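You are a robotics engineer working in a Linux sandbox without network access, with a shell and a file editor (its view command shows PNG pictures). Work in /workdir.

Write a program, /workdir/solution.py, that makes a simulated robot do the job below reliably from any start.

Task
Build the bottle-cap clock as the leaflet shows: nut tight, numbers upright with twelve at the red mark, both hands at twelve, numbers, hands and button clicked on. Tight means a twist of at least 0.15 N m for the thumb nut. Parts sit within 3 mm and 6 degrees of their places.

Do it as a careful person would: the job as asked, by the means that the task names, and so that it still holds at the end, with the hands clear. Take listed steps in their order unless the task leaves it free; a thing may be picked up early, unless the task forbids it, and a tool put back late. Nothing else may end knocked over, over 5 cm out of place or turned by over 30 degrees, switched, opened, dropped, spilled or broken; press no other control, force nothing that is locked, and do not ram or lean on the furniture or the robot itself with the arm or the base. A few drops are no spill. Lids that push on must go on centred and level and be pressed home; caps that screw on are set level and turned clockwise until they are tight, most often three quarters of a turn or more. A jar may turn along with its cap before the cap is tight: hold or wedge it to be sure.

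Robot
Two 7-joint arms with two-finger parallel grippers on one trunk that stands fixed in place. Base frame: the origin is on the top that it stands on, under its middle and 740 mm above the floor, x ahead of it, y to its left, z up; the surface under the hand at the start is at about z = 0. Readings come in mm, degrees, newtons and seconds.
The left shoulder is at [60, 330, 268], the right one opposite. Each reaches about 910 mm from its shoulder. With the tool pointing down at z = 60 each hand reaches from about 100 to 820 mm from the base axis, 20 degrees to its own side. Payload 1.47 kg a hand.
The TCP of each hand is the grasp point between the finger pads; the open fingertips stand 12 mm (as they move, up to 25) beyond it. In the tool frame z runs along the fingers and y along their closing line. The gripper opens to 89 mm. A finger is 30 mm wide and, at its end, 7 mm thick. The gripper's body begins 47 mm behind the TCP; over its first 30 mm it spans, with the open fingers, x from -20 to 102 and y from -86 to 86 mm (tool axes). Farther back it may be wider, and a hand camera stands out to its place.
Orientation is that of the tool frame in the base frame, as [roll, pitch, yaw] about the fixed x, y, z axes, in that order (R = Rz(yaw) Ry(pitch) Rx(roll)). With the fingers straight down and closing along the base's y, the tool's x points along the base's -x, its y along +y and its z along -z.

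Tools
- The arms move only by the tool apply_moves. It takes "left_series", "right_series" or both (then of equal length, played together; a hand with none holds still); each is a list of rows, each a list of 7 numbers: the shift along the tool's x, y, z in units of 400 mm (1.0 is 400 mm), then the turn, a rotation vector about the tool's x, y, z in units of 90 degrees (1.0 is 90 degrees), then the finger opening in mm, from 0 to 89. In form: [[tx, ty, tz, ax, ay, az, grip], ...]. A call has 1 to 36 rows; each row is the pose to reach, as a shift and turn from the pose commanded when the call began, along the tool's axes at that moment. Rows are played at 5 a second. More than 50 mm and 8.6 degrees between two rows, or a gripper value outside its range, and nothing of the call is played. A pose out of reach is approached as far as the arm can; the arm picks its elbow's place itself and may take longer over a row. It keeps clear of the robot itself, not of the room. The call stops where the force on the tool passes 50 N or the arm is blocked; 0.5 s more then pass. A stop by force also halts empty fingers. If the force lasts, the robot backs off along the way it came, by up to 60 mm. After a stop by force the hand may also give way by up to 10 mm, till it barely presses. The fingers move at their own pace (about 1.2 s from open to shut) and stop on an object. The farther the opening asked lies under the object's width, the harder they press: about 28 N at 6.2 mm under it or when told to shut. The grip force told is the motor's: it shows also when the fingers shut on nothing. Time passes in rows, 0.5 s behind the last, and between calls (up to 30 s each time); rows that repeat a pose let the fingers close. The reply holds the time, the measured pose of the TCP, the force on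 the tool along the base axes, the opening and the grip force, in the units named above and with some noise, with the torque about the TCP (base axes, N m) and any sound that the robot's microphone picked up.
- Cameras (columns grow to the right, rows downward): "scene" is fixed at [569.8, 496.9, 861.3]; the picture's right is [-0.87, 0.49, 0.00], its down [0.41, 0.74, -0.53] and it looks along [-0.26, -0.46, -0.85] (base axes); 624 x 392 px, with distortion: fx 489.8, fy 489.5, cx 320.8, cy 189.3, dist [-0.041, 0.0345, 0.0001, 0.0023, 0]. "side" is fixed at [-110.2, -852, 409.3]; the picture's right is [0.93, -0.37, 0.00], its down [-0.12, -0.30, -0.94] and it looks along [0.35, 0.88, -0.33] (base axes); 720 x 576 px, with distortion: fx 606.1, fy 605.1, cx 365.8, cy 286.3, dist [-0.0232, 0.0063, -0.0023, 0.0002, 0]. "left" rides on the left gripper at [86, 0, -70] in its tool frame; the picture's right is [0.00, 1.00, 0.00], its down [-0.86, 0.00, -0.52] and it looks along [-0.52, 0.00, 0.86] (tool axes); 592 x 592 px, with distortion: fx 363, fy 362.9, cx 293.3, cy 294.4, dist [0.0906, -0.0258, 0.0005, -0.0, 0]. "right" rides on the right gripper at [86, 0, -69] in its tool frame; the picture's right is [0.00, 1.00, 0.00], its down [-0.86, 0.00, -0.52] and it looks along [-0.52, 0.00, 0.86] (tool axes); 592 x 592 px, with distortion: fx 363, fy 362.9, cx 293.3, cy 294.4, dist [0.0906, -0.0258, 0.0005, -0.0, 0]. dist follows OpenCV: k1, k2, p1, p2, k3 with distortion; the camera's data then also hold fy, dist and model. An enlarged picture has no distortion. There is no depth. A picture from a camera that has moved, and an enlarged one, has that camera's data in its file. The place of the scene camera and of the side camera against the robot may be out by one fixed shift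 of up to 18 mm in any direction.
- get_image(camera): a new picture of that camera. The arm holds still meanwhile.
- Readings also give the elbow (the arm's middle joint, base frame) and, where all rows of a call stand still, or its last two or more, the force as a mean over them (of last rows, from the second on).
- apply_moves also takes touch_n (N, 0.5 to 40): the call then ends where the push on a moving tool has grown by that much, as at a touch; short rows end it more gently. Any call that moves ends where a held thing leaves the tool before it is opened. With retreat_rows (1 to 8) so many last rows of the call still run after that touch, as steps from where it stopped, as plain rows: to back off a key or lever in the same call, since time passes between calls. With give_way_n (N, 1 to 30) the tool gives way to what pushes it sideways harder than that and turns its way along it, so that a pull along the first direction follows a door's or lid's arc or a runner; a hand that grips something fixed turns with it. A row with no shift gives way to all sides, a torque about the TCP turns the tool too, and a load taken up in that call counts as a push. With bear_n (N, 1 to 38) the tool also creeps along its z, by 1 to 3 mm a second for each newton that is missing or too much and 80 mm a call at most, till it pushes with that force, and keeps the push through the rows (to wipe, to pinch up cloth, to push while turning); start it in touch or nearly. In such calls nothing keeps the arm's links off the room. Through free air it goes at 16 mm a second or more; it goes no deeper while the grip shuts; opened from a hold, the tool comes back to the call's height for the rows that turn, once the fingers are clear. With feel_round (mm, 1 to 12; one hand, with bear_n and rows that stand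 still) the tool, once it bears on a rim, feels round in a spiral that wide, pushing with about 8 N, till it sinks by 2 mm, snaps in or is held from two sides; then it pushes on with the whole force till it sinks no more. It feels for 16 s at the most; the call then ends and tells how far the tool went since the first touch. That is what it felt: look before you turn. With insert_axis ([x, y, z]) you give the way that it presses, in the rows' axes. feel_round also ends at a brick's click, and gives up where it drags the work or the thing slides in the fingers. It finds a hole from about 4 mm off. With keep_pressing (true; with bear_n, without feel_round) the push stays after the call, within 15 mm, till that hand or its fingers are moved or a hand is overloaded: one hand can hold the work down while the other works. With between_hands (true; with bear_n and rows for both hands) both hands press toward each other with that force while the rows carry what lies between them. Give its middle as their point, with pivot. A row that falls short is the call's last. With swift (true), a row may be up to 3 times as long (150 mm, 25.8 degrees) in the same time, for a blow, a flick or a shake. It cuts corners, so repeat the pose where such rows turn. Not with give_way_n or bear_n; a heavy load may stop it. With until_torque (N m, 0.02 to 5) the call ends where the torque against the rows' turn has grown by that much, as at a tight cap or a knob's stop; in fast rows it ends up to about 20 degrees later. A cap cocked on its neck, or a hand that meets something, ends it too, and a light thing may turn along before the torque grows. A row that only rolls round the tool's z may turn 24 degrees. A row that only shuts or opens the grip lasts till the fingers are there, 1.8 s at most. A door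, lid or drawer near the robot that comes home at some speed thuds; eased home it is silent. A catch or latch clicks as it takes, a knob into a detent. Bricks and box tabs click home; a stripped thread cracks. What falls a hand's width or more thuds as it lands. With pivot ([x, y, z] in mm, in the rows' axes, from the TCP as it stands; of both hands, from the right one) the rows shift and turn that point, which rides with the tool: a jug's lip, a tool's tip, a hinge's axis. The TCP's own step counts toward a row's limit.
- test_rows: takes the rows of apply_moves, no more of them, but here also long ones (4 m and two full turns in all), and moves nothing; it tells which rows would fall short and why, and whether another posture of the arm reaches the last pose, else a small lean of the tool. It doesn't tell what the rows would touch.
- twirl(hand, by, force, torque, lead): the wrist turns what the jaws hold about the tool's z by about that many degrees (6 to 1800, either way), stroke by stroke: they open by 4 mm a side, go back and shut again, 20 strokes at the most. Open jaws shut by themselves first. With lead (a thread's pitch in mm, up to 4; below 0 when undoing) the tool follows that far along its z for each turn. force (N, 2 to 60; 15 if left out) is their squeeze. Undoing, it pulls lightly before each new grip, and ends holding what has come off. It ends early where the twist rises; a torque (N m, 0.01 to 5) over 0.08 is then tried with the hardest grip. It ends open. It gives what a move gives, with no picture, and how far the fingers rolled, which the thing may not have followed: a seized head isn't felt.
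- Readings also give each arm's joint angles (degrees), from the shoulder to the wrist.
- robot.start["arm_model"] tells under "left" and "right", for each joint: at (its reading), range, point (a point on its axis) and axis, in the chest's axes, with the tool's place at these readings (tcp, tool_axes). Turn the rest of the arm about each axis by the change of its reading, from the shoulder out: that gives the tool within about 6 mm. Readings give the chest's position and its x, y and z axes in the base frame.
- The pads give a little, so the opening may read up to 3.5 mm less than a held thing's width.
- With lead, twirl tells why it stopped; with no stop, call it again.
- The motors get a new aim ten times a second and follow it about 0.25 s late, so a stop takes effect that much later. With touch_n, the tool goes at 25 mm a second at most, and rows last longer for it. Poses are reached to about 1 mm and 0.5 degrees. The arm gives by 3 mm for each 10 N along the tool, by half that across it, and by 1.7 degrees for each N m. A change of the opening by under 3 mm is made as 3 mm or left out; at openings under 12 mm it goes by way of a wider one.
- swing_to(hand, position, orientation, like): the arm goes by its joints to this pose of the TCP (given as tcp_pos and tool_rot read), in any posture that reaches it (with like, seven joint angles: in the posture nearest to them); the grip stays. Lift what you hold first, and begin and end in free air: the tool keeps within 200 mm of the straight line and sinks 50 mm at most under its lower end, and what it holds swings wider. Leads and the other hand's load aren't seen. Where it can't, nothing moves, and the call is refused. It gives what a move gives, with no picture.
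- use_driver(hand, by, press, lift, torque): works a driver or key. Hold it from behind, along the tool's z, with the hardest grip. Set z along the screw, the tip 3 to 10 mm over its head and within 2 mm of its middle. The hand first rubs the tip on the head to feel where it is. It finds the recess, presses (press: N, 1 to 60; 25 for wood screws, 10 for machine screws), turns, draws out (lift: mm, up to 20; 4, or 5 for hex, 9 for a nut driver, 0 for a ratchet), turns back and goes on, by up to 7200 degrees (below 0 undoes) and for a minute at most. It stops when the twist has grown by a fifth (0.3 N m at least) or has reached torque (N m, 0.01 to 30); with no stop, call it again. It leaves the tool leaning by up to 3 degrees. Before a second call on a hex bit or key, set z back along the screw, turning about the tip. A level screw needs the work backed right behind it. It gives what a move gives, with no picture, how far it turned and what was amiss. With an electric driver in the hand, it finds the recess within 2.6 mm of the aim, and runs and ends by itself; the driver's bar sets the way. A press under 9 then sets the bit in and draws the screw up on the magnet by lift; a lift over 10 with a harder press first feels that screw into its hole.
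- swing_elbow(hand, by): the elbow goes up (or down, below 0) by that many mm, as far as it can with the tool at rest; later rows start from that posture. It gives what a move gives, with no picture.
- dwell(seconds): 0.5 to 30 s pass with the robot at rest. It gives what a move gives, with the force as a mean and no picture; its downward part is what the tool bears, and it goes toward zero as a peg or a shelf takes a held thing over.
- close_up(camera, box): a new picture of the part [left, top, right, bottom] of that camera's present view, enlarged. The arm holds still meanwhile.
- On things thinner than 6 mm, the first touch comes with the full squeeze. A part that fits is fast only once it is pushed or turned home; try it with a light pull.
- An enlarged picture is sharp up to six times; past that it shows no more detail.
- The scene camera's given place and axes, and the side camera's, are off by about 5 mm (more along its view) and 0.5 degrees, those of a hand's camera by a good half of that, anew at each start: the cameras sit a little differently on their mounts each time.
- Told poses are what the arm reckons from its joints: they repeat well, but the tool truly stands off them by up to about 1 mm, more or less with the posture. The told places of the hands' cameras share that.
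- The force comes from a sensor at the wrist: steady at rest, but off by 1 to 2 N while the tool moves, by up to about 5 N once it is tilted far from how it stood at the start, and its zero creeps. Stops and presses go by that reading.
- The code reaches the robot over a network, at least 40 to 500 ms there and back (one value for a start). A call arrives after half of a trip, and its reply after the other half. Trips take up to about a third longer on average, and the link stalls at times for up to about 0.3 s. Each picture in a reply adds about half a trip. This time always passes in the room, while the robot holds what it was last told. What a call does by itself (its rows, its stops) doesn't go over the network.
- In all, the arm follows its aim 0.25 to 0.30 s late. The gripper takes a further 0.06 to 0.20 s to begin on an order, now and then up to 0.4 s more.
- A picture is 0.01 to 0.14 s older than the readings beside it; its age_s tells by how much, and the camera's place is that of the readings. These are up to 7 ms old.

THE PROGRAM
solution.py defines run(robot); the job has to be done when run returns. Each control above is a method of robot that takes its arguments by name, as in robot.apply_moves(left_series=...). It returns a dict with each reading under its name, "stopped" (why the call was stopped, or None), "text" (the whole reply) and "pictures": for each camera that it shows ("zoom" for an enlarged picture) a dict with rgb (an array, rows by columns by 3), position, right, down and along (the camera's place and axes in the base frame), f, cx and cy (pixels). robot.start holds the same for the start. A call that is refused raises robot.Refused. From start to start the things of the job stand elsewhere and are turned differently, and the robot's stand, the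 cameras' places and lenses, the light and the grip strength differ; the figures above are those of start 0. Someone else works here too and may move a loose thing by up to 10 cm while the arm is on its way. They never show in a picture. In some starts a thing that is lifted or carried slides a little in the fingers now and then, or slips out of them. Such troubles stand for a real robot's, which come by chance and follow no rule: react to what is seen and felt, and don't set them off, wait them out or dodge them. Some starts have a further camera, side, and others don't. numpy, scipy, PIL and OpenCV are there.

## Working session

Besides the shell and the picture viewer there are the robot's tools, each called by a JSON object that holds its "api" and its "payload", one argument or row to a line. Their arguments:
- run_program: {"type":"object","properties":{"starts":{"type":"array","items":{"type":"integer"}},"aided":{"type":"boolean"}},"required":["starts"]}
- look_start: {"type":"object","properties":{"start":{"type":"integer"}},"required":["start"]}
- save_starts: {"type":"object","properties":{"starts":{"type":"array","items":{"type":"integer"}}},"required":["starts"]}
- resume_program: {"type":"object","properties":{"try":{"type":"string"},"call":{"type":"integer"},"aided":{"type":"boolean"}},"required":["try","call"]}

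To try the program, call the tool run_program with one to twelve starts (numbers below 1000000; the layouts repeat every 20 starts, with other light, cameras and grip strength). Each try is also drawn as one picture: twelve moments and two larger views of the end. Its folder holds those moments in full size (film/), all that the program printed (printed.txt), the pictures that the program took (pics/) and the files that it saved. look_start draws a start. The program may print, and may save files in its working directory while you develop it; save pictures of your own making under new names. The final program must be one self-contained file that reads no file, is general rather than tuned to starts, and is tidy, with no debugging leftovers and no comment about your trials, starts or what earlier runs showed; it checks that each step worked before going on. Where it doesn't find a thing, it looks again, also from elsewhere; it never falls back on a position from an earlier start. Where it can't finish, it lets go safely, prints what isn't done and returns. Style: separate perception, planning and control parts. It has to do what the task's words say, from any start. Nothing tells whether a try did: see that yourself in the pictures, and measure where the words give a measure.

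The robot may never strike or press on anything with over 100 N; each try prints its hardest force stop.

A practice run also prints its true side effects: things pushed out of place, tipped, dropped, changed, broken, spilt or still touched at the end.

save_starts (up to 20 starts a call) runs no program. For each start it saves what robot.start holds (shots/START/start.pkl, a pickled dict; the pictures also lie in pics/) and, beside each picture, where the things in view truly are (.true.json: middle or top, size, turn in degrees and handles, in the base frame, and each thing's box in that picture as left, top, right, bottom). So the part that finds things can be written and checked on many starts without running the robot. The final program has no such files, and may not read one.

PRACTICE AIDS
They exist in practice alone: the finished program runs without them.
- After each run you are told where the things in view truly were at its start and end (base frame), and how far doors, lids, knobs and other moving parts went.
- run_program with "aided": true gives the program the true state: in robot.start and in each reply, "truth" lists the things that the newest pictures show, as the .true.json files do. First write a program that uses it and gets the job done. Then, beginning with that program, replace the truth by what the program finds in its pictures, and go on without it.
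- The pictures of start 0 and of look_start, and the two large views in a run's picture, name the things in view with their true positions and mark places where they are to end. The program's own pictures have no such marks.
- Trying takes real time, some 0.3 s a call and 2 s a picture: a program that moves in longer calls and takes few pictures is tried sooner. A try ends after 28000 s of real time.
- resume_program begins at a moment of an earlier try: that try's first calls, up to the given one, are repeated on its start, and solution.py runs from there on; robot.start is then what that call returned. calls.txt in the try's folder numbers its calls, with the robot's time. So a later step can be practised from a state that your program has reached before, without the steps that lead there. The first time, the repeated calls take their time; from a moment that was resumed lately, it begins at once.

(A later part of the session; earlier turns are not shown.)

```bash
cd /workdir && cat src/p5_control.py src/p6_looking.py
```

```text
# ---------------------------------------------------------------------------
# Control: one arm with its fingers and its camera
# ---------------------------------------------------------------------------

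STIFFNESS = 2.8  # N for each mm that the arm is told to go beyond a touch
CLICK_TRAVEL = 1.0
THREAD_PITCH = 1.0


class Arm:
    def __init__(self, robot, side):
        self.robot, self.side = robot, side
        self.chain = Chain(robot.start, side)
        self.lens = Lens()
        self.load, self.clicked = None, False
        self.note(robot.start)
        self.reckon()
        self.opening = min(self.width, 89.0)
        self.camera = robot.start["pictures"][side]
        self.mount = inverse(self.tool) @ told_pose(self.camera)

    def note(self, reply):
        rotation = Rotation.from_euler("xyz", reply[f"{self.side}_tool_rot"], degrees=True)
        self.tool = frame(reply[f"{self.side}_tcp_pos"], rotation.as_matrix())
        self.angles = np.array(reply[f"{self.side}_joint angles"])
        self.force = np.array(reply[f"{self.side}_contact_force"])
        self.width = reply[f"{self.side}_gripper_width"]
        self.reply = reply
        self.listen(reply)

    def listen(self, reply):
        self.clicked |= bool(re.search(r"heard.*(snap|click)", reply["text"]))

    def reckon(self, aim=None):
        """Keeps track of the commanded pose, from which rows count; the tool strays about it a little."""
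        self.readings = 1 if aim is None else min(self.readings + 1, 6)
        self.aim = self.tool if aim is None else aim @ motion(six_of(inverse(aim) @ self.tool) / self.readings)

    def rows(self, poses):
        """The rows that lead through the poses; their turns run on past half a circle."""
        rows, before = [], np.zeros(3)
        for pose in poses:
            six = six_of(inverse(self.aim) @ pose)
            before = min((six[3:] - extra * unit(six[3:]) for extra in (0, 360)), key=lambda way: length(way - before))
            rows.append([*map(float, six[:3] / 400), *map(float, before / 90), self.opening])
        return {f"{self.side}_series": rows}

    def play(self, poses, pace=40.0, rest=0, **options):
        """Moves through the poses, pace mm a row at most; tells why it was stopped, if it was."""
        steps = subdivide([self.aim, *poses], pace)
        steps += steps[-1:] * rest
        while steps:
            count = 1
            while count < min(len(steps), 36) and gap_between(self.aim, steps[count])[1] < 165:
                count += 1
            start, end = self.aim, steps[count - 1]
            self.note(self.robot.apply_moves(**self.rows(steps[:count]), **options))
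            if self.reply["stopped"] and "touch_n" in options:
                way = unit(place_of(end) - place_of(start))
                self.aim = frame(place_of(start) + way * (way @ (place_of(self.tool) - place_of(start))), end[:3, :3])
            elif self.reply["stopped"] or "bear_n" in options or gap_between(self.tool, end)[0] > 2:
                self.reckon()
            elif gap_between(start, end)[0] > 10:
                self.reckon(end)
            else:
                self.aim = end
            if self.reply["stopped"]:
                return self.reply["stopped"]
            steps = steps[count:]
        return None

    def rehearse(self, poses):
        """What the robot says of a way through the poses, without moving."""
        reply = self.robot.test_rows(**self.rows(poses[::math.ceil(len(poses) / 30)] + poses[-1:]))
        self.listen(reply)
        return reply["text"]

    def follow(self, way, pace=40.0):
        """Moves along a way that should be free; tells whether the arm got to its end."""
        stopped = self.play(way, pace, rest=1)
        if stopped:
            raise Trouble(f"the {self.side} arm was {stopped.split(';')[0]}")
        return gap_between(self.tool, way[-1])[0] < 4

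    def move(self, pose, pace=40.0):
        if not self.follow([pose], pace):
            raise Trouble(f"the {self.side} arm fell short of its goal")

    def feel_to(self, pose, push=3.0, pace=3.0):
        """Moves gently toward a pose until something pushes back; tells how many mm are left."""
        way = unit(place_of(pose) - place_of(self.aim))
        self.play([pose], pace, touch_n=push)
        return float(way @ (place_of(pose) - place_of(self.tool)))

    def press(self, force):
        """From a touch, pushes straight down with about this force and eases off again."""
        touch = self.aim
        deep = shift(z=-CLICK_TRAVEL - force / STIFFNESS) @ touch
        poses = subdivide([touch, deep], 1.0) + [deep] * 2 + subdivide([deep, shift(z=-CLICK_TRAVEL / 2) @ touch], 2.0)
        self.note(self.robot.apply_moves(**self.rows(poses)))
        if self.reply["stopped"]:
            self.reckon()
            raise Trouble(f"a press was stopped: {self.reply['stopped']}")
        self.aim = poses[-1]

    def screw(self, by, torque):
        """Turns what stands between the jaws, following its thread; tells whether it became tight."""
        self.note(self.robot.twirl(hand=self.side, by=by, force=15, torque=torque, lead=math.copysign(THREAD_PITCH, by)))
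        self.opening = self.width
        tight = "rose to the torque" in (self.reply["stopped"] or "")
        self.reckon()
        return tight

    def way_to(self, goal, obstacles=()):
        """A clear way to the goal that the arm can follow, or None."""
        opening = round(self.width if self.load else max(self.width, self.opening))
        cloud = finger_cloud(opening) + body_cloud(opening)
        if self.load:
            cloud += part_cloud(self.load.part).moved(self.load.hold)
        ways = routes(self.chain, self.aim, self.angles, goal, cloud, obstacles, low=bool(self.load) and self.load.part is not DIAL)
        for way in itertools.islice(ways, 6):
            verdict = self.rehearse(way)
            if "fall short" not in verdict:
                return way
            if "no clear posture reaches the last pose" in verdict:
                break
        return None

    def reach_any(self, goals, obstacles):
        """Goes to the first of the goals that the arm can get to; tells whether there was one."""
        ways = (self.way_to(goal, obstacles) for goal in goals)
        return any(way and self.follow(way) for way in ways)

    def travel(self, goal, obstacles):
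        if not self.reach_any([goal, goal], obstacles):
            raise Trouble(f"the {self.side} arm found no clear way")

    def swing(self, goal):
        """Goes by the joints, through free air, and ends with the elbow up."""
        angles = self.chain.solve(goal)
        if angles is None:
            raise Trouble(f"a pose is out of the {self.side} arm's reach")
        orientation = Rotation.from_matrix(goal[:3, :3]).as_euler("xyz", degrees=True)
        self.note(self.robot.swing_to(hand=self.side, position=place_of(goal).tolist(),
                                      orientation=orientation.tolist(), like=angles.tolist()))
        self.wait()
        self.reckon()

    def is_holding(self):
        return -4 < self.width - self.load.width < 2

    def wait(self, seconds=0.5):
        self.note(self.robot.dwell(seconds=seconds))

    def set_fingers(self, opening):
        self.opening = float(np.clip(opening, 0, 89))
        self.play([self.aim], rest=1)

    def look(self, point=None, size=None):
        """A view of a field size mm wide around a point, or of all that the camera sees."""
        rows, columns = self.camera["rgb"].shape[:2]
        window = [0, 0, columns, rows]
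        if point is not None:
            seen = carry(inverse(self.tool @ self.mount @ self.lens.offset), point)
            flat = seen[:2] / max(seen[2], 1.0)
            flat *= 1 + self.camera["dist"][0] * min(flat @ flat, 1.0)
            half = np.clip(self.camera["f"] * size / 2 / max(seen[2], 1.0), columns / 12, min(rows, columns) / 2)
            middle = np.clip(flat * self.camera["f"] + (self.camera["cx"], self.camera["cy"]),
                             half, (columns - half, rows - half))
            window = [*(middle - half), *(middle + half)]
        reply = self.robot.close_up(camera=self.side, box=[float(edge) for edge in window])
        self.listen(reply)
        return View(reply["pictures"]["zoom"], self.lens, self.tool, finger_solids(self.width))


@dataclass
class Load:
    """A part in the fingers, its width there, its pose in the tool's frame, and where it came from."""
    part: Part
    width: float
    hold: np.ndarray
    source: np.ndarray


def subdivide(poses, pace, sweep=8.0):
    """The poses after the first, with steps between them of at most pace mm and sweep degrees."""
    steps = []
    for before, after in zip(poses, poses[1:]):
        six = six_of(inverse(before) @ after)
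        count = max(1, math.ceil(max(length(six[:3]) / pace, length(six[3:]) / sweep)))
        steps += [before @ motion(six * k / count) for k in range(1, count + 1)]
    return steps


# ---------------------------------------------------------------------------
# Control: two arms that take turns, and looking for things with them
# ---------------------------------------------------------------------------

# Rounds of views from high above: the arm, and its camera's x and y.
SURVEYS = ((("left", 300, 370), ("left", 300, 30), ("right", 300, -400)),
           (("right", 370, -520), ("right", 380, -200), ("left", 380, 120), ("left", 350, 420)))
SURVEY_HEIGHT, WIDE_HEIGHT, CLOSE_HEIGHT = 520.0, 290.0, 75.0
LOOSE_PARTS = (WASHER, NUT, HOUR_HAND, MINUTE_HAND, BUTTON)


class Crew:
    """Both arms; one works at a time while the other keeps out of its way."""

    def __init__(self, robot):
        self.arms = {side: Arm(robot, side) for side in ("left", "right")}
        self.bench = Bench([arm.chain for arm in self.arms.values()])
        self.arm = self.arms["left"]
        self.calibrated_on = {}
        self.overviews = []
        self.last_seen = {}

    @property
    def chains(self):
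        return [self.arm.chain] + [arm.chain for arm in self.arms.values() if arm is not self.arm]

    @property
    def clicked(self):
        """Whether a click was heard since this was last unset."""
        return any(arm.clicked for arm in self.arms.values())

    @clicked.setter
    def clicked(self, value):
        for arm in self.arms.values():
            arm.clicked = value

    def use(self, chain):
        for arm in self.arms.values():
            if arm.chain is chain:
                self.arm = arm
            else:
                self.park(arm)

    def use_for(self, *points):
        """Sets to work the arm that reaches the points best, with its camera calibrated."""
        def effort(chain):
            tools = [pointing_down(point, bearing(point - chain.foot)) for point in points]
            return sum(strain(chain, tool) for tool in tools) + 0.6 * (chain is not self.arm.chain)

        self.use(min(self.chains, key=effort))
        self.calibrate()

    def park(self, arm):
        goal = parking_pose(arm.chain, self.bench)
        if gap_between(arm.tool, goal)[0] > 30:
            self.rise(arm)
            arm.swing(goal)

    def rise(self, arm):
        """Lifts the tool into free air."""
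        azimuth, radius, z, *_, roll = arm.chain.polar(arm.tool, arm.angles)
        stands = (azimuth, np.clip(radius, 270, 430)), (np.clip(azimuth, -45, 45), 300), (0, 350)
        goals = [arm.chain.from_polar((*stand, 260, 0, 0, roll)) for stand in stands]
        if z < 220 and not arm.reach_any(goals, self.obstacles()):
            raise Trouble(f"the {arm.side} arm found no clear way up")

    def freshen(self):
        """Brings the arm back into its usual posture, elbow up."""
        self.rise(self.arm)
        azimuth, radius, z, *_ = self.arm.chain.polar(self.arm.tool)
        self.arm.swing(self.arm.chain.from_polar((azimuth, np.clip(radius, 270, 400), max(z, 280), 0, 0, 0)))

    def obstacles(self):
        return self.bench.obstacles()

    def visit(self, point, height, rolls):
        """Takes the camera to a vantage near each roll in turn, beginning at the nearer end."""
        arm, obstacles = self.arm, self.obstacles()
        arm.opening = max(arm.opening, 89.0 if height > 150 else 60.0)
        now = arm.chain.polar(arm.tool, arm.angles)[5]
        visited = []
        for roll in sorted(rolls, reverse=abs(max(rolls) - now) < abs(min(rolls) - now)):
            if arm.reach_any(itertools.islice(vantages(arm, point, height, roll, visited, obstacles), 8), obstacles):
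                visited.append(arm.tool)
                yield arm

    def look_from(self, point, height, rolls, size=None):
        """Views of a point from as many sides as there are rolls, or from two at least."""
        views = [arm.look(point if size else None, size) for arm in self.visit(point, height, rolls)]
        if len(views) < min(len(rolls), 2):
            raise Trouble(f"the {self.arm.side} arm has no vantage of {np.round(point)}")
        return views

    def go_look(self, point, height, roll=0):
        """Takes the camera to one vantage of a point."""
        if not any(self.visit(point, height, (roll,))):
            raise Trouble(f"the {self.arm.side} arm has no vantage of {np.round(point)}")

    def survey(self, stands):
        """Views of the whole table from high above."""
        views = []
        for side, x, y in stands:
            self.use(self.arms[side].chain)
            self.rise(self.arm)
            self.arm.swing(overhead_pose(self.arm, (x, y, SURVEY_HEIGHT)))
            self.arm.set_fingers(89)
            if not self.arm.lens.cast.any():
                self.arm.lens.learn_cast(self.arm.look())
            views.append(self.arm.look())
        return views

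    def get_bearings(self):
        """Finds the large things, the papers and the movement."""
        bench, views = self.bench, []
        for stands in SURVEYS:
            views += self.survey(stands)
            for thing in (CRADLE, DIAL, TRAY, STRIP):
                taken = [bench.solids(other)[0] for other in bench.poses]
                pose = bench.poses.get(thing, find_large(views, thing, RISER_TOP * (thing is DIAL), taken))
                if pose is not None:
                    bench.poses[thing] = pose
            missing = [thing.name for thing in (CRADLE, DIAL, TRAY, STRIP) if thing not in bench.poses]
            if not missing:
                break
        else:
            raise Trouble(f"not found: {', '.join(missing)}")
        bench.poses[DIAL] = facing_right_way(views, DIAL, bench.poses[DIAL])
        bench.stands = [RISER.moved(shift(z=-RISER_TOP) @ bench.poses[DIAL])]
        self.add_overviews(views)

    def add_overviews(self, views):
        """Learns from wide views where the papers stand and where the table is bare."""
        self.overviews += views
        self.bench.papers = find_papers(self.overviews, self.bench.stands[:1] + self.bench.solids(DIAL)[:1])
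        grid = map_grid((150, 560))
        roomy = bare_table(self.overviews, grid) > 45
        self.bench.bare_spots = list(grid[::5, ::5][roomy[::5, ::5]])

    def calibrate(self):
        """Measures how the working arm's camera sits, on the cradle or on the board once that lies there."""
        arm, bench = self.arm, self.bench
        thing = DIAL if DIAL in bench.fitted else CRADLE
        if self.calibrated_on.get(arm.side) is thing:
            return
        guess = level(bench.poses[thing])
        guess[2, 3] = CRADLE_SEAT * (thing is DIAL)
        point = carry(guess, thing.middle)
        views = [view for height, rolls in ((215, (0,)), (100, (-120, -40, 40, 120)))
                 for view in self.look_from(point, height, rolls, 1.15 * thing.size)]
        others = [solid for part in bench.fitted if part is not thing for solid in bench.solids(part)]
        own_poses = [find_near(view, thing, guess) for view in views]
        pose = calibrate(views, thing.shape, guess, own_poses, others)
        pose = facing_right_way(views, thing, pose)
        if agreement(views, thing.shape, pose, None, others) < 0.45:
            raise Trouble(f"the {arm.side} camera does not show the {thing.name} as expected")
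        if thing is DIAL:
            bench.move_board(pose)
        else:
            bench.poses[thing] = pose
        self.calibrated_on[arm.side] = thing

    def see(self, part, guess, spread, reach, others=None):
        """The part's pose near the guess, from where the camera stands; None if it isn't there."""
        point = carry(guess, part.middle)
        view = self.arm.look(point, 1.15 * part.size + 16)
        if others is None:
            others = self.bench.near(point, part)
        pose, shown = refine([view], part, guess, spread, reach, others)
        return pose if shown > WELL_SEEN else None

    def check_base(self):
        """Measures anew the cradle, or the board once that lies on it, from where the camera stands."""
        arm, bench = self.arm, self.bench
        thing = DIAL if DIAL in bench.fitted else CRADLE
        others = [solid for part in bench.fitted if part is not thing for solid in bench.solids(part)]
        if arm.load:
            others += [solid.moved(arm.tool @ arm.load.hold) for solid in arm.load.part.shape.solids]
        view = arm.look(carry(bench.poses[thing], thing.middle), 1.05 * thing.size)
        pose = fit([view], thing.shape, bench.poses[thing], (2, 2, 0.5, 0.1, 0.1, 0.7), (3, 2, 1.4, 1, 0.6), None, others)
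        if agreement([view], thing.shape, pose, None, others) < 0.4:
            raise Trouble(f"the {thing.name} does not show where it was")
        if thing is DIAL:
            bench.move_board(pose)
        else:
            bench.poses[thing] = pose

    def measure_shaft(self):
        """Measures where the movement's shaft stands."""
        bench = self.bench
        views = self.look_from(carry(bench.poses[MOVEMENT], (0, 0, 42)), 65, (-45, 45), 60)
        self.check_base()
        others = [solid for part in bench.fitted if part is not MOVEMENT for solid in bench.solids(part)]
        pose = fit(views, SHAFT, bench.poses[MOVEMENT], (2, 2, 0.5, 0, 0, 0), (2, 1.5, 1, 0.6, 0.4, 0.3), None, others)
        if agreement(views, SHAFT, pose, None, others) < 0.35:
            raise Trouble("the shaft does not show in the middle of the board")
        bench.poses[MOVEMENT] = pose

    def wide_views(self, point):
        """One wide view around a point, if an arm gets there."""
        self.use_for(point)
        return [arm.look() for arm in self.visit(point, WIDE_HEIGHT, (0,))]

    def take_stock(self):
        """Finds the loose parts about the strip and reads the caps on the tray."""
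        bench = self.bench
        views = self.wide_views(place_of(bench.poses[STRIP]) + (30, 0, 0))
        for view in views:
            bench.poses[STRIP] = level(find_near(view, STRIP, bench.poses[STRIP], held=True))
        self.add_overviews(views)
        self.read_caps()
        for part in LOOSE_PARTS:
            self.find_in(views, part)
        if WASHER in bench.poses:
            x, y, z = place_of(bench.poses[WASHER])
            bench.stands += [turned_body([(radius, 0), (radius, max(z + top, 1))], 12, (x, y))
                             for radius, top in ((8.5, -1), (3.5, 7))]

    def read_caps(self):
        bench = self.bench
        point = carry(bench.poses[TRAY], (0, 0, 25))
        self.use_for(point)
        for arm in self.visit(point, 210, (-90, 90)):
            view = arm.look(point, 280)
            bench.poses[TRAY] = level(find_near(view, TRAY, bench.poses[TRAY], held=True))
            unread = [cap for cap in CAPS if cap not in bench.poses]
            bench.poses.update(read_tray(view, bench.poses[TRAY], unread))
            if all(cap in bench.poses for cap in CAPS):
                break
        bench.stands += [turned_body([(12, 0), (12, 28)], 12, carry(bench.poses[TRAY], place)[:2]) for place in TRAY_PLACES]

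    def find_in(self, views, part):
        """Takes a close look at what the wide views show of the part's paint; tells whether that was the part."""
        if part is DIAL:
            return self.find_board(views)
        blobs = [blob for view in views for blob in blobs_of(view, part, self.bench.lookalikes(part), 12)]
        tried = []
        for blob in sorted(blobs, key=lambda blob: -blob.merit):
            point = self.on_surface(blob.view, blob.middle, part)
            if blob.merit > 0.1 and len(tried) < 3 and all(length(point - other) > 25 for other in tried):
                tried.append(point)
                if self.locate(part, point):
                    return True
        return False

    def on_surface(self, view, pixel, part):
        """The point just above whatever lies under a pixel."""
        points = np.array([view.at_height(pixel, z) for z in range(70, 0, -2)])
        gaps = np.min([solid.distance(points) for solid in self.bench.obstacles(part)], axis=0)
        return points[np.argmax((gaps < 4) | (points[:, 2] < 5))]

    def locate(self, part, point):
        """Measures from three sides how a part lies near the point; tells whether it is there.

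        The nut looks the same from both ends; its top is taken to be where it was last.
        """
        self.use_for(point, place_of(self.bench.poses[CRADLE]))
        known, blobs = self.bench.lookalikes(part), []
        for count, arm in enumerate(self.visit(point, CLOSE_HEIGHT + part.size / 2, (-90, 0, 90))):
            view = arm.look(point, 1.3 * part.size + 40)
            found = blobs_of(view, part, known, point[2])
            if found:
                blobs.append(min(found, key=lambda blob: length(blob.middle - view.project(point)) / view.scale(point)
                                 + 30 * (1 - blob.merit)))
            elif count > len(blobs):
                break
        blobs.sort(key=lambda blob: -blob.merit)
        poses = (pose_from_blobs(blobs[:count], part, self.bench.near(point - 5 * UP, part))
                 for count in range(len(blobs), 1, -1))
        pose = next((pose for pose in poses if pose is not None), None)
        if pose is None:
            return False
        top = self.last_seen[part][:3, 2] if part is NUT and part in self.last_seen else UP
        if part in (WASHER, NUT) and pose[:3, 2] @ top < 0:
            pose = part.turned_over(pose)
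        if tilt_of(pose) < 4:
            pose = refine([blob.view for blob in blobs], part, level(pose), (1, 1, 1, 0, 0, 2), 1)[0]
        self.bench.poses[part] = pose
        return True

    def find_board(self, views):
        guess = find_large(views, DIAL, RISER_TOP)
        if guess is None:
            return False
        point = carry(guess, DIAL.middle)
        self.use_for(point, place_of(self.bench.poses[CRADLE]))
        views = self.look_from(point, 210, (-60, 60), 330)
        pose = fit(views, DIAL.shape, find_near(views[-1], DIAL, guess), (5, 5, 15, 5, 5, 3), (6, 4, 3, 2, 1.4, 1, 0.6))
        if agreement(views, DIAL.shape, pose) < WELL_SEEN:
            return False
        self.bench.poses[DIAL] = facing_right_way(views, DIAL, level(pose) if tilt_of(pose) < 1 else pose)
        return True

    def forget(self, part, pose):
        """Notes that a part has to be looked for, and where to begin."""
        self.bench.poses.pop(part, None)
        self.last_seen[part] = pose

    def search(self, part):
        """Looks for a part where it was last seen, then where it may have got to, then everywhere."""
        bench = self.bench
        bench.poses.pop(part, None)
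        if part not in self.last_seen and self.find_in(self.overviews, part):
            return
        for pose in [self.last_seen.get(part)] + [bench.poses[thing] for thing in (CRADLE, STRIP, TRAY)]:
            if pose is not None and self.find_in(self.wide_views(place_of(pose) * (1, 1, 0)), part):
                return
        for stands in SURVEYS:
            if self.find_in(self.survey(stands), part):
                return
        raise Missing(f"the {part.name} is nowhere to be seen")
```

```bash
cd /workdir && cat src/p1_kit.py
```

```text
# ---------------------------------------------------------------------------
# The shapes of the kit and of the hand
# ---------------------------------------------------------------------------

CRADLE_FLOOR, CRADLE_SEAT = 12.0, 28.0
DIAL_FACE, PEG_TOP, PEG_CIRCLE = 5.0, 14.0, 82.0
RISER_TOP, STRIP_TOP, TRAY_TOP = 35.0, 10.0, 12.0
CAP_TOP, LABEL_RADIUS = 6.7, 10.8

# The outlines of the digits on the caps: right and up in tenths of a mm.
DIGITS = {
    "0": "-1,72 -19,68 -27,63 -34,55 -42,35 -44,2 -41,-26 -32,-45 -27,-51 -17,-56 -6,-59 4,-59 20,-54 28,-48 33,-40 "
         "38,-29 42,-15 43,18 39,39 36,48 30,58 18,68 / -4,52 3,52 11,47 15,39 18,23 18,-11 15,-27 10,-36 1,-40 -8,-38 "
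         "-14,-32 -18,-21 -19,-7 -19,20 -17,39 -13,46 -9,50",
    "1": "-8,69 -39,48 -39,30 -12,47 -9,46 -9,-37 -11,-38 -39,-38 -40,-55 -37,-57 45,-57 44,-38 17,-38 16,-37 16,68",
    "2": "-26,64 -32,59 -39,50 -43,39 -43,34 -20,33 -17,41 -13,47 -7,49 1,49 6,48 12,44 15,37 15,30 8,18 -22,-9 "
         "-38,-27 -45,-39 -45,-56 41,-57 41,-37 -15,-36 -11,-28 24,2 34,14 39,29 39,40 36,51 27,62 12,68 -10,69",
    "3": "-9,69 -20,67 -31,61 -40,51 -45,37 -21,34 -17,44 -13,48 -5,51 5,49 11,44 14,38 14,30 12,25 4,19 -15,16 -15,-2 "
         "3,-3 11,-7 17,-15 16,-27 13,-31 8,-35 -7,-37 -17,-32 -23,-20 -46,-22 -47,-24 -41,-39 -30,-50 -15,-56 5,-57 "
         "16,-55 27,-50 34,-44 39,-36 41,-26 41,-17 39,-8 29,2 14,8 26,13 33,20 38,30 38,41 36,49 32,56 23,64 9,69",
    "4": "5,69 -48,-11 -49,-29 -48,-31 7,-31 9,-33 9,-56 31,-57 33,-31 47,-31 49,-30 49,-13 33,-12 32,-11 32,68 / 8,44 "
         "8,-11 -27,-12 -28,-10",
    "5": "-38,69 -42,0 -19,0 -8,7 5,7 9,5 15,0 18,-7 19,-17 17,-25 14,-30 4,-37 -7,-37 -13,-35 -18,-31 -22,-23 -45,-24 "
         "-43,-35 -39,-42 -33,-48 -19,-55 -9,-57 4,-57 19,-53 27,-49 34,-42 41,-30 43,-19 43,-8 41,3 37,11 32,18 27,22 "
         "16,26 -2,27 -17,21 -16,50 -14,51 36,51 36,68",
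    "6": "0,69 -11,68 -20,64 -28,59 -34,51 -39,41 -43,27 -44,-6 -40,-27 -31,-43 -24,-50 -16,-54 -5,-57 6,-57 15,-55 "
         "24,-51 33,-43 40,-28 41,-9 39,1 35,9 29,16 22,21 11,23 -3,23 -11,19 -19,12 -21,13 -20,27 -17,37 -13,43 -6,49 "
         "-2,51 6,50 12,45 17,38 38,42 33,54 25,63 13,68 / -3,6 4,5 11,1 15,-4 17,-11 17,-21 14,-30 10,-35 3,-38 "
         "-4,-38 -11,-34 -16,-27 -19,-18 -19,-9 -15,-1 -10,4",
    "7": "-43,69 -43,49 18,48 -3,15 -14,-5 -21,-24 -24,-39 -25,-56 -1,-57 3,-29 10,-8 22,17 42,49 42,68",
    "8": "-16,68 -26,64 -32,60 -38,54 -42,44 -42,33 -39,23 -32,15 -22,9 -34,3 -41,-5 -45,-16 -44,-31 -38,-43 -27,-52 "
         "-9,-57 12,-56 23,-53 30,-48 36,-42 41,-33 43,-17 38,-4 31,3 19,9 29,15 37,24 39,33 39,43 33,56 27,62 21,65 "
         "5,69 / -11,-1 -5,1 4,0 10,-2 15,-7 17,-14 17,-25 15,-32 11,-37 3,-40 -5,-40 -13,-37 -17,-33 -20,-25 -20,-12 "
         "-16,-5 / -9,51 4,52 12,46 15,39 15,31 13,24 9,20 3,18 -6,18 -11,20 -15,24 -17,29 -17,41 -15,47",
    "9": "-9,69 -27,63 -34,58 -40,50 -45,33 -43,12 -38,2 -33,-4 -28,-8 -18,-12 -1,-12 8,-8 17,-1 17,-10 15,-23 10,-31 "
         "5,-36 -1,-38 -7,-38 -13,-36 -17,-32 -21,-25 -39,-27 -42,-29 -37,-42 -29,-51 -16,-56 1,-57 9,-55 19,-51 "
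         "27,-44 32,-37 37,-25 40,-12 41,21 36,45 26,59 19,65 11,68 / -5,51 1,50 8,47 14,39 16,31 16,21 13,13 7,7 -1,5 "
         "-8,6 -13,9 -18,16 -20,23 -20,33 -17,43 -11,49",
}


@dataclass
class Patch:
    """Points of a thing, all at one height, that show a paint; with a weight below 0, that don't."""
    paint: str
    z: float
    points: np.ndarray
    weight: float = 1.0


@dataclass(eq=False)
class Thing:
    """Something on the table.

    The pattern is how a large thing looks from above, and the front is what
    tells its four quarter turns apart.
    """
    name: str
    shape: Shape
    pattern: tuple = ()
    front: tuple = ()

    @property
    def corners(self):
        return np.vstack([solid.corners for solid in self.shape.solids])

    @property
    def middle(self):
        return (self.corners.min(axis=0) + self.corners.max(axis=0)) / 2

    @property
    def size(self):
        return float(np.ptp(self.corners, axis=0).max())


@dataclass(eq=False)
class Grip:
    """A way to hold a part.

    Each hold is a frame on the part whose y axis is a line along which the
    fingers can close; they then stand width apart and may touch the part
    between the two heights of the band. A makeshift grip has a cost.
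    """
    width: float
    band: tuple
    holds: list
    cost: float = 0.0


@dataclass(eq=False)
class Part(Thing):
    """A thing that the robot handles, by the first of its grips where it can.

    After a turn by period about z it looks the same. The first of its solids,
    as many as painted says, have its paint. Let go at a tilt under topple, it
    falls upright. A thin part is taken with the fingertips up to graze mm
    lower than is clear, or until they touch. A cap also has a number and a label.
    """
    paint: str = ""
    grips: tuple = ()
    period: float = 360.0
    painted: int = 1
    topple: float = 35.0
    graze: float = 0.0
    number: int = 0
    label: Shape = None

    @property
    def width(self):
        return self.grips[0].width

    def turned_over(self, pose):
        """The pose with the part's main body in the same place, but upside down."""
        middle = frame(self.shape.solids[0].corners.mean(axis=0))
        return pose @ middle @ turn(x=180) @ inverse(middle)


def turns(step, first=0.0):
    return [turn(z=angle) for angle in np.arange(first, 360, step)]


def peg_place(hour):
    return PEG_CIRCLE * heading(-30 * hour)


def area(half_x, half_y, centres=((0, 0),), step=4.0):
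    """Points that fill a rectangle about each of the centres."""
    xs, ys = (np.linspace(-half, half, round(2 * half / step) + 1) for half in (half_x, half_y))
    return np.array([(centre[0] + x, centre[1] + y) for centre in centres for x in xs for y in ys])


def border(half_x, half_y):
    """Points in a narrow band just outside a rectangle."""
    points = area(half_x + 12, half_y + 12)
    return points[np.any(np.abs(points) > (half_x + 2, half_y + 2), axis=1)]


def cradle_shape():
    solids = [box((-118, 118), (-118, 118), (0, CRADLE_FLOOR)), box((-34.4, -29.2), (-34.4, 34.4), (12, 16.6))]
    for side in (1, -1):
        solids += [box((-29.2, 34.4), (side * 29.2, side * 34.4), (12, 16.6)),
                   box((29.2, 34.4), (side * 13.3, side * 29.2), (12, 16.6))]
        for end in (1, -1):
            solids += [box((end * 80.3, end * 115.6), (side * 80.3, side * 115.6), (12, CRADLE_SEAT)),
                       box((end * 80.3, end * 115.6), (side * 106.3, side * 115.6), (CRADLE_SEAT, 31.2)),
                       box((end * 106.3, end * 115.6), (side * 80.3, side * 106.3), (CRADLE_SEAT, 31.2))]
    screws = [(circle(4.05, 12.2, 16, centre), UP) for centre in itertools.product((-55, 55), (-100, 100))]
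    return Shape(solids, screws, step=3)


def dial_shape():
    pegs = [turned_body([(12.9, DIAL_FACE), (12.9, 12.4), (11.4, PEG_TOP)], 24, peg[:2]) for peg in PEGS]
    return Shape([box((-105, 105), (-105, 105), (0, DIAL_FACE))] + pegs,
                 marks=[(circle(4.75, DIAL_FACE, 16), UP), (RED_MARK, UP)],
                 lines=[(circle(62.9, DIAL_FACE, 96), UP)], step=4)


def shaft_solids():
    return [turned_body([(4.0, 16), (4.0, 33.5), (3.0, 35)], 24), turned_body([(2.8, 35), (2.8, 44.3), (2.0, 45.3)], 24),
            turned_body([(1.75, 45.3), (1.75, 56.6), (1.0, 58)], 24)]


def bored(solids, radius, height, step=1.0):
    """The shape of solids with a hole along z through them."""
    return Shape(solids, [(circle(radius, height, 24), UP), (circle(radius, 0, 24), -UP)], step=step)


def hand_shape(reach, root, belly, bore):
    blade = [(6.5, root), (0.7 * reach, belly), (reach, 0), (0.7 * reach, -belly), (6.5, -root)]
    return bored([turned_body([(7.5, 0), (7.5, 9)], 24), prism(blade, (0.2, 1.4))], bore, 9)


def number_outlines(number):
    """The printed number as closed outlines in the cap's frame."""
    scale, middles = (1.004, [(0, 0)]) if number < 10 else (0.79, [(-4.13, 0.15), (3.97, 0.15)])
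    outlines = [np.array([pair.split(",") for pair in outline.split()], float) * scale / 10 + middle
                for digit, middle in zip(str(number), middles) for outline in DIGITS[digit].split("/")]
    if number in (6, 9):
        outlines.append(np.array([(-3.5, -8.5), (3.5, -8.5), (3.5, -7.2), (-3.5, -7.2)]))
    return [np.c_[outline[:, 1], -outline[:, 0], np.full(len(outline), CAP_TOP)] for outline in outlines]


def cap_part(number):
    marks = number_outlines(number) + [circle(LABEL_RADIUS, CAP_TOP)]
    return Part(f"cap {number}", Shape([turned_body([(15.7, 0), (13.6, 5.2), (12.4, CAP_TOP)], 24)]),
                paint=("red", "yellow", "teal")[number % 3], grips=[Grip(31.4, (0, 4.5), turns(15))],
                topple=70, number=number, label=Shape([], [(mark, UP) for mark in marks]))


PEGS = [peg_place(hour) for hour in range(12)]
RED_MARK = np.array([(63.0, 0, DIAL_FACE), (44.1, 9.4, DIAL_FACE), (44.1, -9.4, DIAL_FACE)])
TRAY_PLACES = [np.array([x, y, 23.0]) for x in (-52, 0, 52) for y in (-78, -26, 26, 78)]

CRADLE = Thing("cradle", cradle_shape(), (
    Patch("wood", 12, area(112, 112)), Patch("wood", 12, border(118, 118), -1),
    Patch("orange", 28, area(12, 12, list(itertools.product((-98, 98), repeat=2))), 0.5),
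    Patch("orange", 12, area(12, 12, ((98, 0), (-98, 0), (0, 98), (0, -98))), -0.5)),
    (Patch("orange", 16.6, area(0, 8, [(-31.8, 0)])), Patch("orange", 14, area(0, 8, [(31.8, 0)]), -1)))
STRIP = Thing("strip", Shape([box((-120, 120), (-50, 50), (0, STRIP_TOP))], step=3), (
    Patch("wood", STRIP_TOP, area(116, 46)), Patch("wood", STRIP_TOP, border(120, 50), -1)))
TRAY = Thing("tray", Shape([box((-80, 80), (-104, 104), (0, TRAY_TOP))], step=3), (
    Patch("wood", 30, area(6, 6, TRAY_PLACES), -1), Patch("wood", TRAY_TOP, area(76, 100), 1),
    Patch("wood", TRAY_TOP, border(80, 104), -1)))
SHAFT = Shape(shaft_solids())
RISER = turned_body([(100, 0), (100, RISER_TOP)], 16)

DIAL = Part("board", dial_shape(), (
    Patch("pale", DIAL_FACE, area(100, 100)), Patch("pale", DIAL_FACE, border(105, 105), -0.7),
    Patch("wood", PEG_TOP, area(6, 6, PEGS))),
    (Patch("red", DIAL_FACE, area(4, 4, [(49, 0)])),),
    grips=[Grip(25.8, (DIAL_FACE, 12.4), [frame(peg) @ turn(z=side + bearing(peg)) for peg in PEGS for side in (90, -90)])])
MOVEMENT = Part("movement", Shape([box((-27.8, 27.8), (-27.8, 27.8), (0, 15.8)), box((27.8, 51.8), (-9.7, 9.7), (0, 2))]
                                  + shaft_solids(), step=1.5, play=0.6),
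                paint="black", grips=[Grip(56, (5.5, 16), turns(90)), Grip(8, (22, 33), turns(15), 2.0)])
WASHER = Part("washer", bored([turned_body([(12, 0), (12, 1.6)])], 4.4, 1.6),
              paint="steel", grips=[Grip(24, (0, 1.6), turns(15))], period=30, graze=2.0)
NUT = Part("nut", bored([turned_body([(11.5, 0), (11.5, 9)], 12)], 4.3, 9),
           paint="yellow", grips=[Grip(22.2, (0, 9), turns(30, 15))], period=30, topple=55)
CAPS = [cap_part(number) for number in (12, 3, 6, 9, 1, 4, 7, 10, 2, 5, 8, 11)]
HOUR_HAND = Part("hour hand", hand_shape(46, 3.05, 6.0, 2.9),
                 paint="black", grips=[Grip(15, (0, 9), turns(15))], painted=2)
MINUTE_HAND = Part("minute hand", hand_shape(64, 3.0, 3.9, 1.85),
                   paint="blue", grips=[Grip(15, (0, 9), turns(15))], painted=2)
BUTTON = Part("button", Shape([turned_body([(6.5, 0), (6.5, 9), (3.5, 11.5)], 24)], [(circle(1.85, 0, 24), -UP)]),
              paint="red", grips=[Grip(13, (0, 9), turns(15))], period=30)
HANDS = (HOUR_HAND, MINUTE_HAND)


@dataclass
class Seat:
    """Where a part ends, as the height of its underside above that of the cradle or the board.

    It begins to enter mouth mm higher, and can be let go from slack mm higher
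    on. The fingers bring it no lower than drop mm above its seat.
    """
    height: float
    mouth: float
    slack: float
    drop: float = 0.0


SEATS = {MOVEMENT: Seat(CRADLE_FLOOR, 5, 2.4), DIAL: Seat(CRADLE_SEAT, 42, 2.4), WASHER: Seat(DIAL_FACE, 37, 14, 4),
         NUT: Seat(6.6, 35.5, 7.5), HOUR_HAND: Seat(17.8, 24.5, 9), MINUTE_HAND: Seat(27.8, 14.5, 8),
         BUTTON: Seat(38, 4.5, 2.5), **{cap: Seat(9.2, 5, 2.5) for cap in CAPS}}

PAD_HALF_WIDTH = 15.0


def fingertip(opening):
    """How far the fingertips stand beyond the TCP; they swing on links of 55 mm."""
    return math.sqrt(55 ** 2 - (opening / 2 - 9) ** 2) - 29.75


def finger_solids(opening, tip=None):
    tip = fingertip(opening) if tip is None else tip
    solids = []
    for side in (1, -1):
        sections = [((-16, 16), (0, 7), (0, 42))], [((-9, 9), (3, 13), (9,)), ((-13, 13), (3, 36), (52, 70))]
        for group in sections:
            solids.append(Solid([(x, side * (opening / 2 + y), tip - z)
                                 for section in group for x, y, z in itertools.product(*section)]))
    return solids


def body_solids(opening):
    span = max(55, opening / 2 + 42)
    return [box((-20, 20), (-span, span), (-77, -47)), box((20, 102), (-35, 35), (-100, -47)),
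            box((-55, 45), (-52, 52), (-150, -77)), turned_body([(45, -280), (45, -150)], 12)]
```

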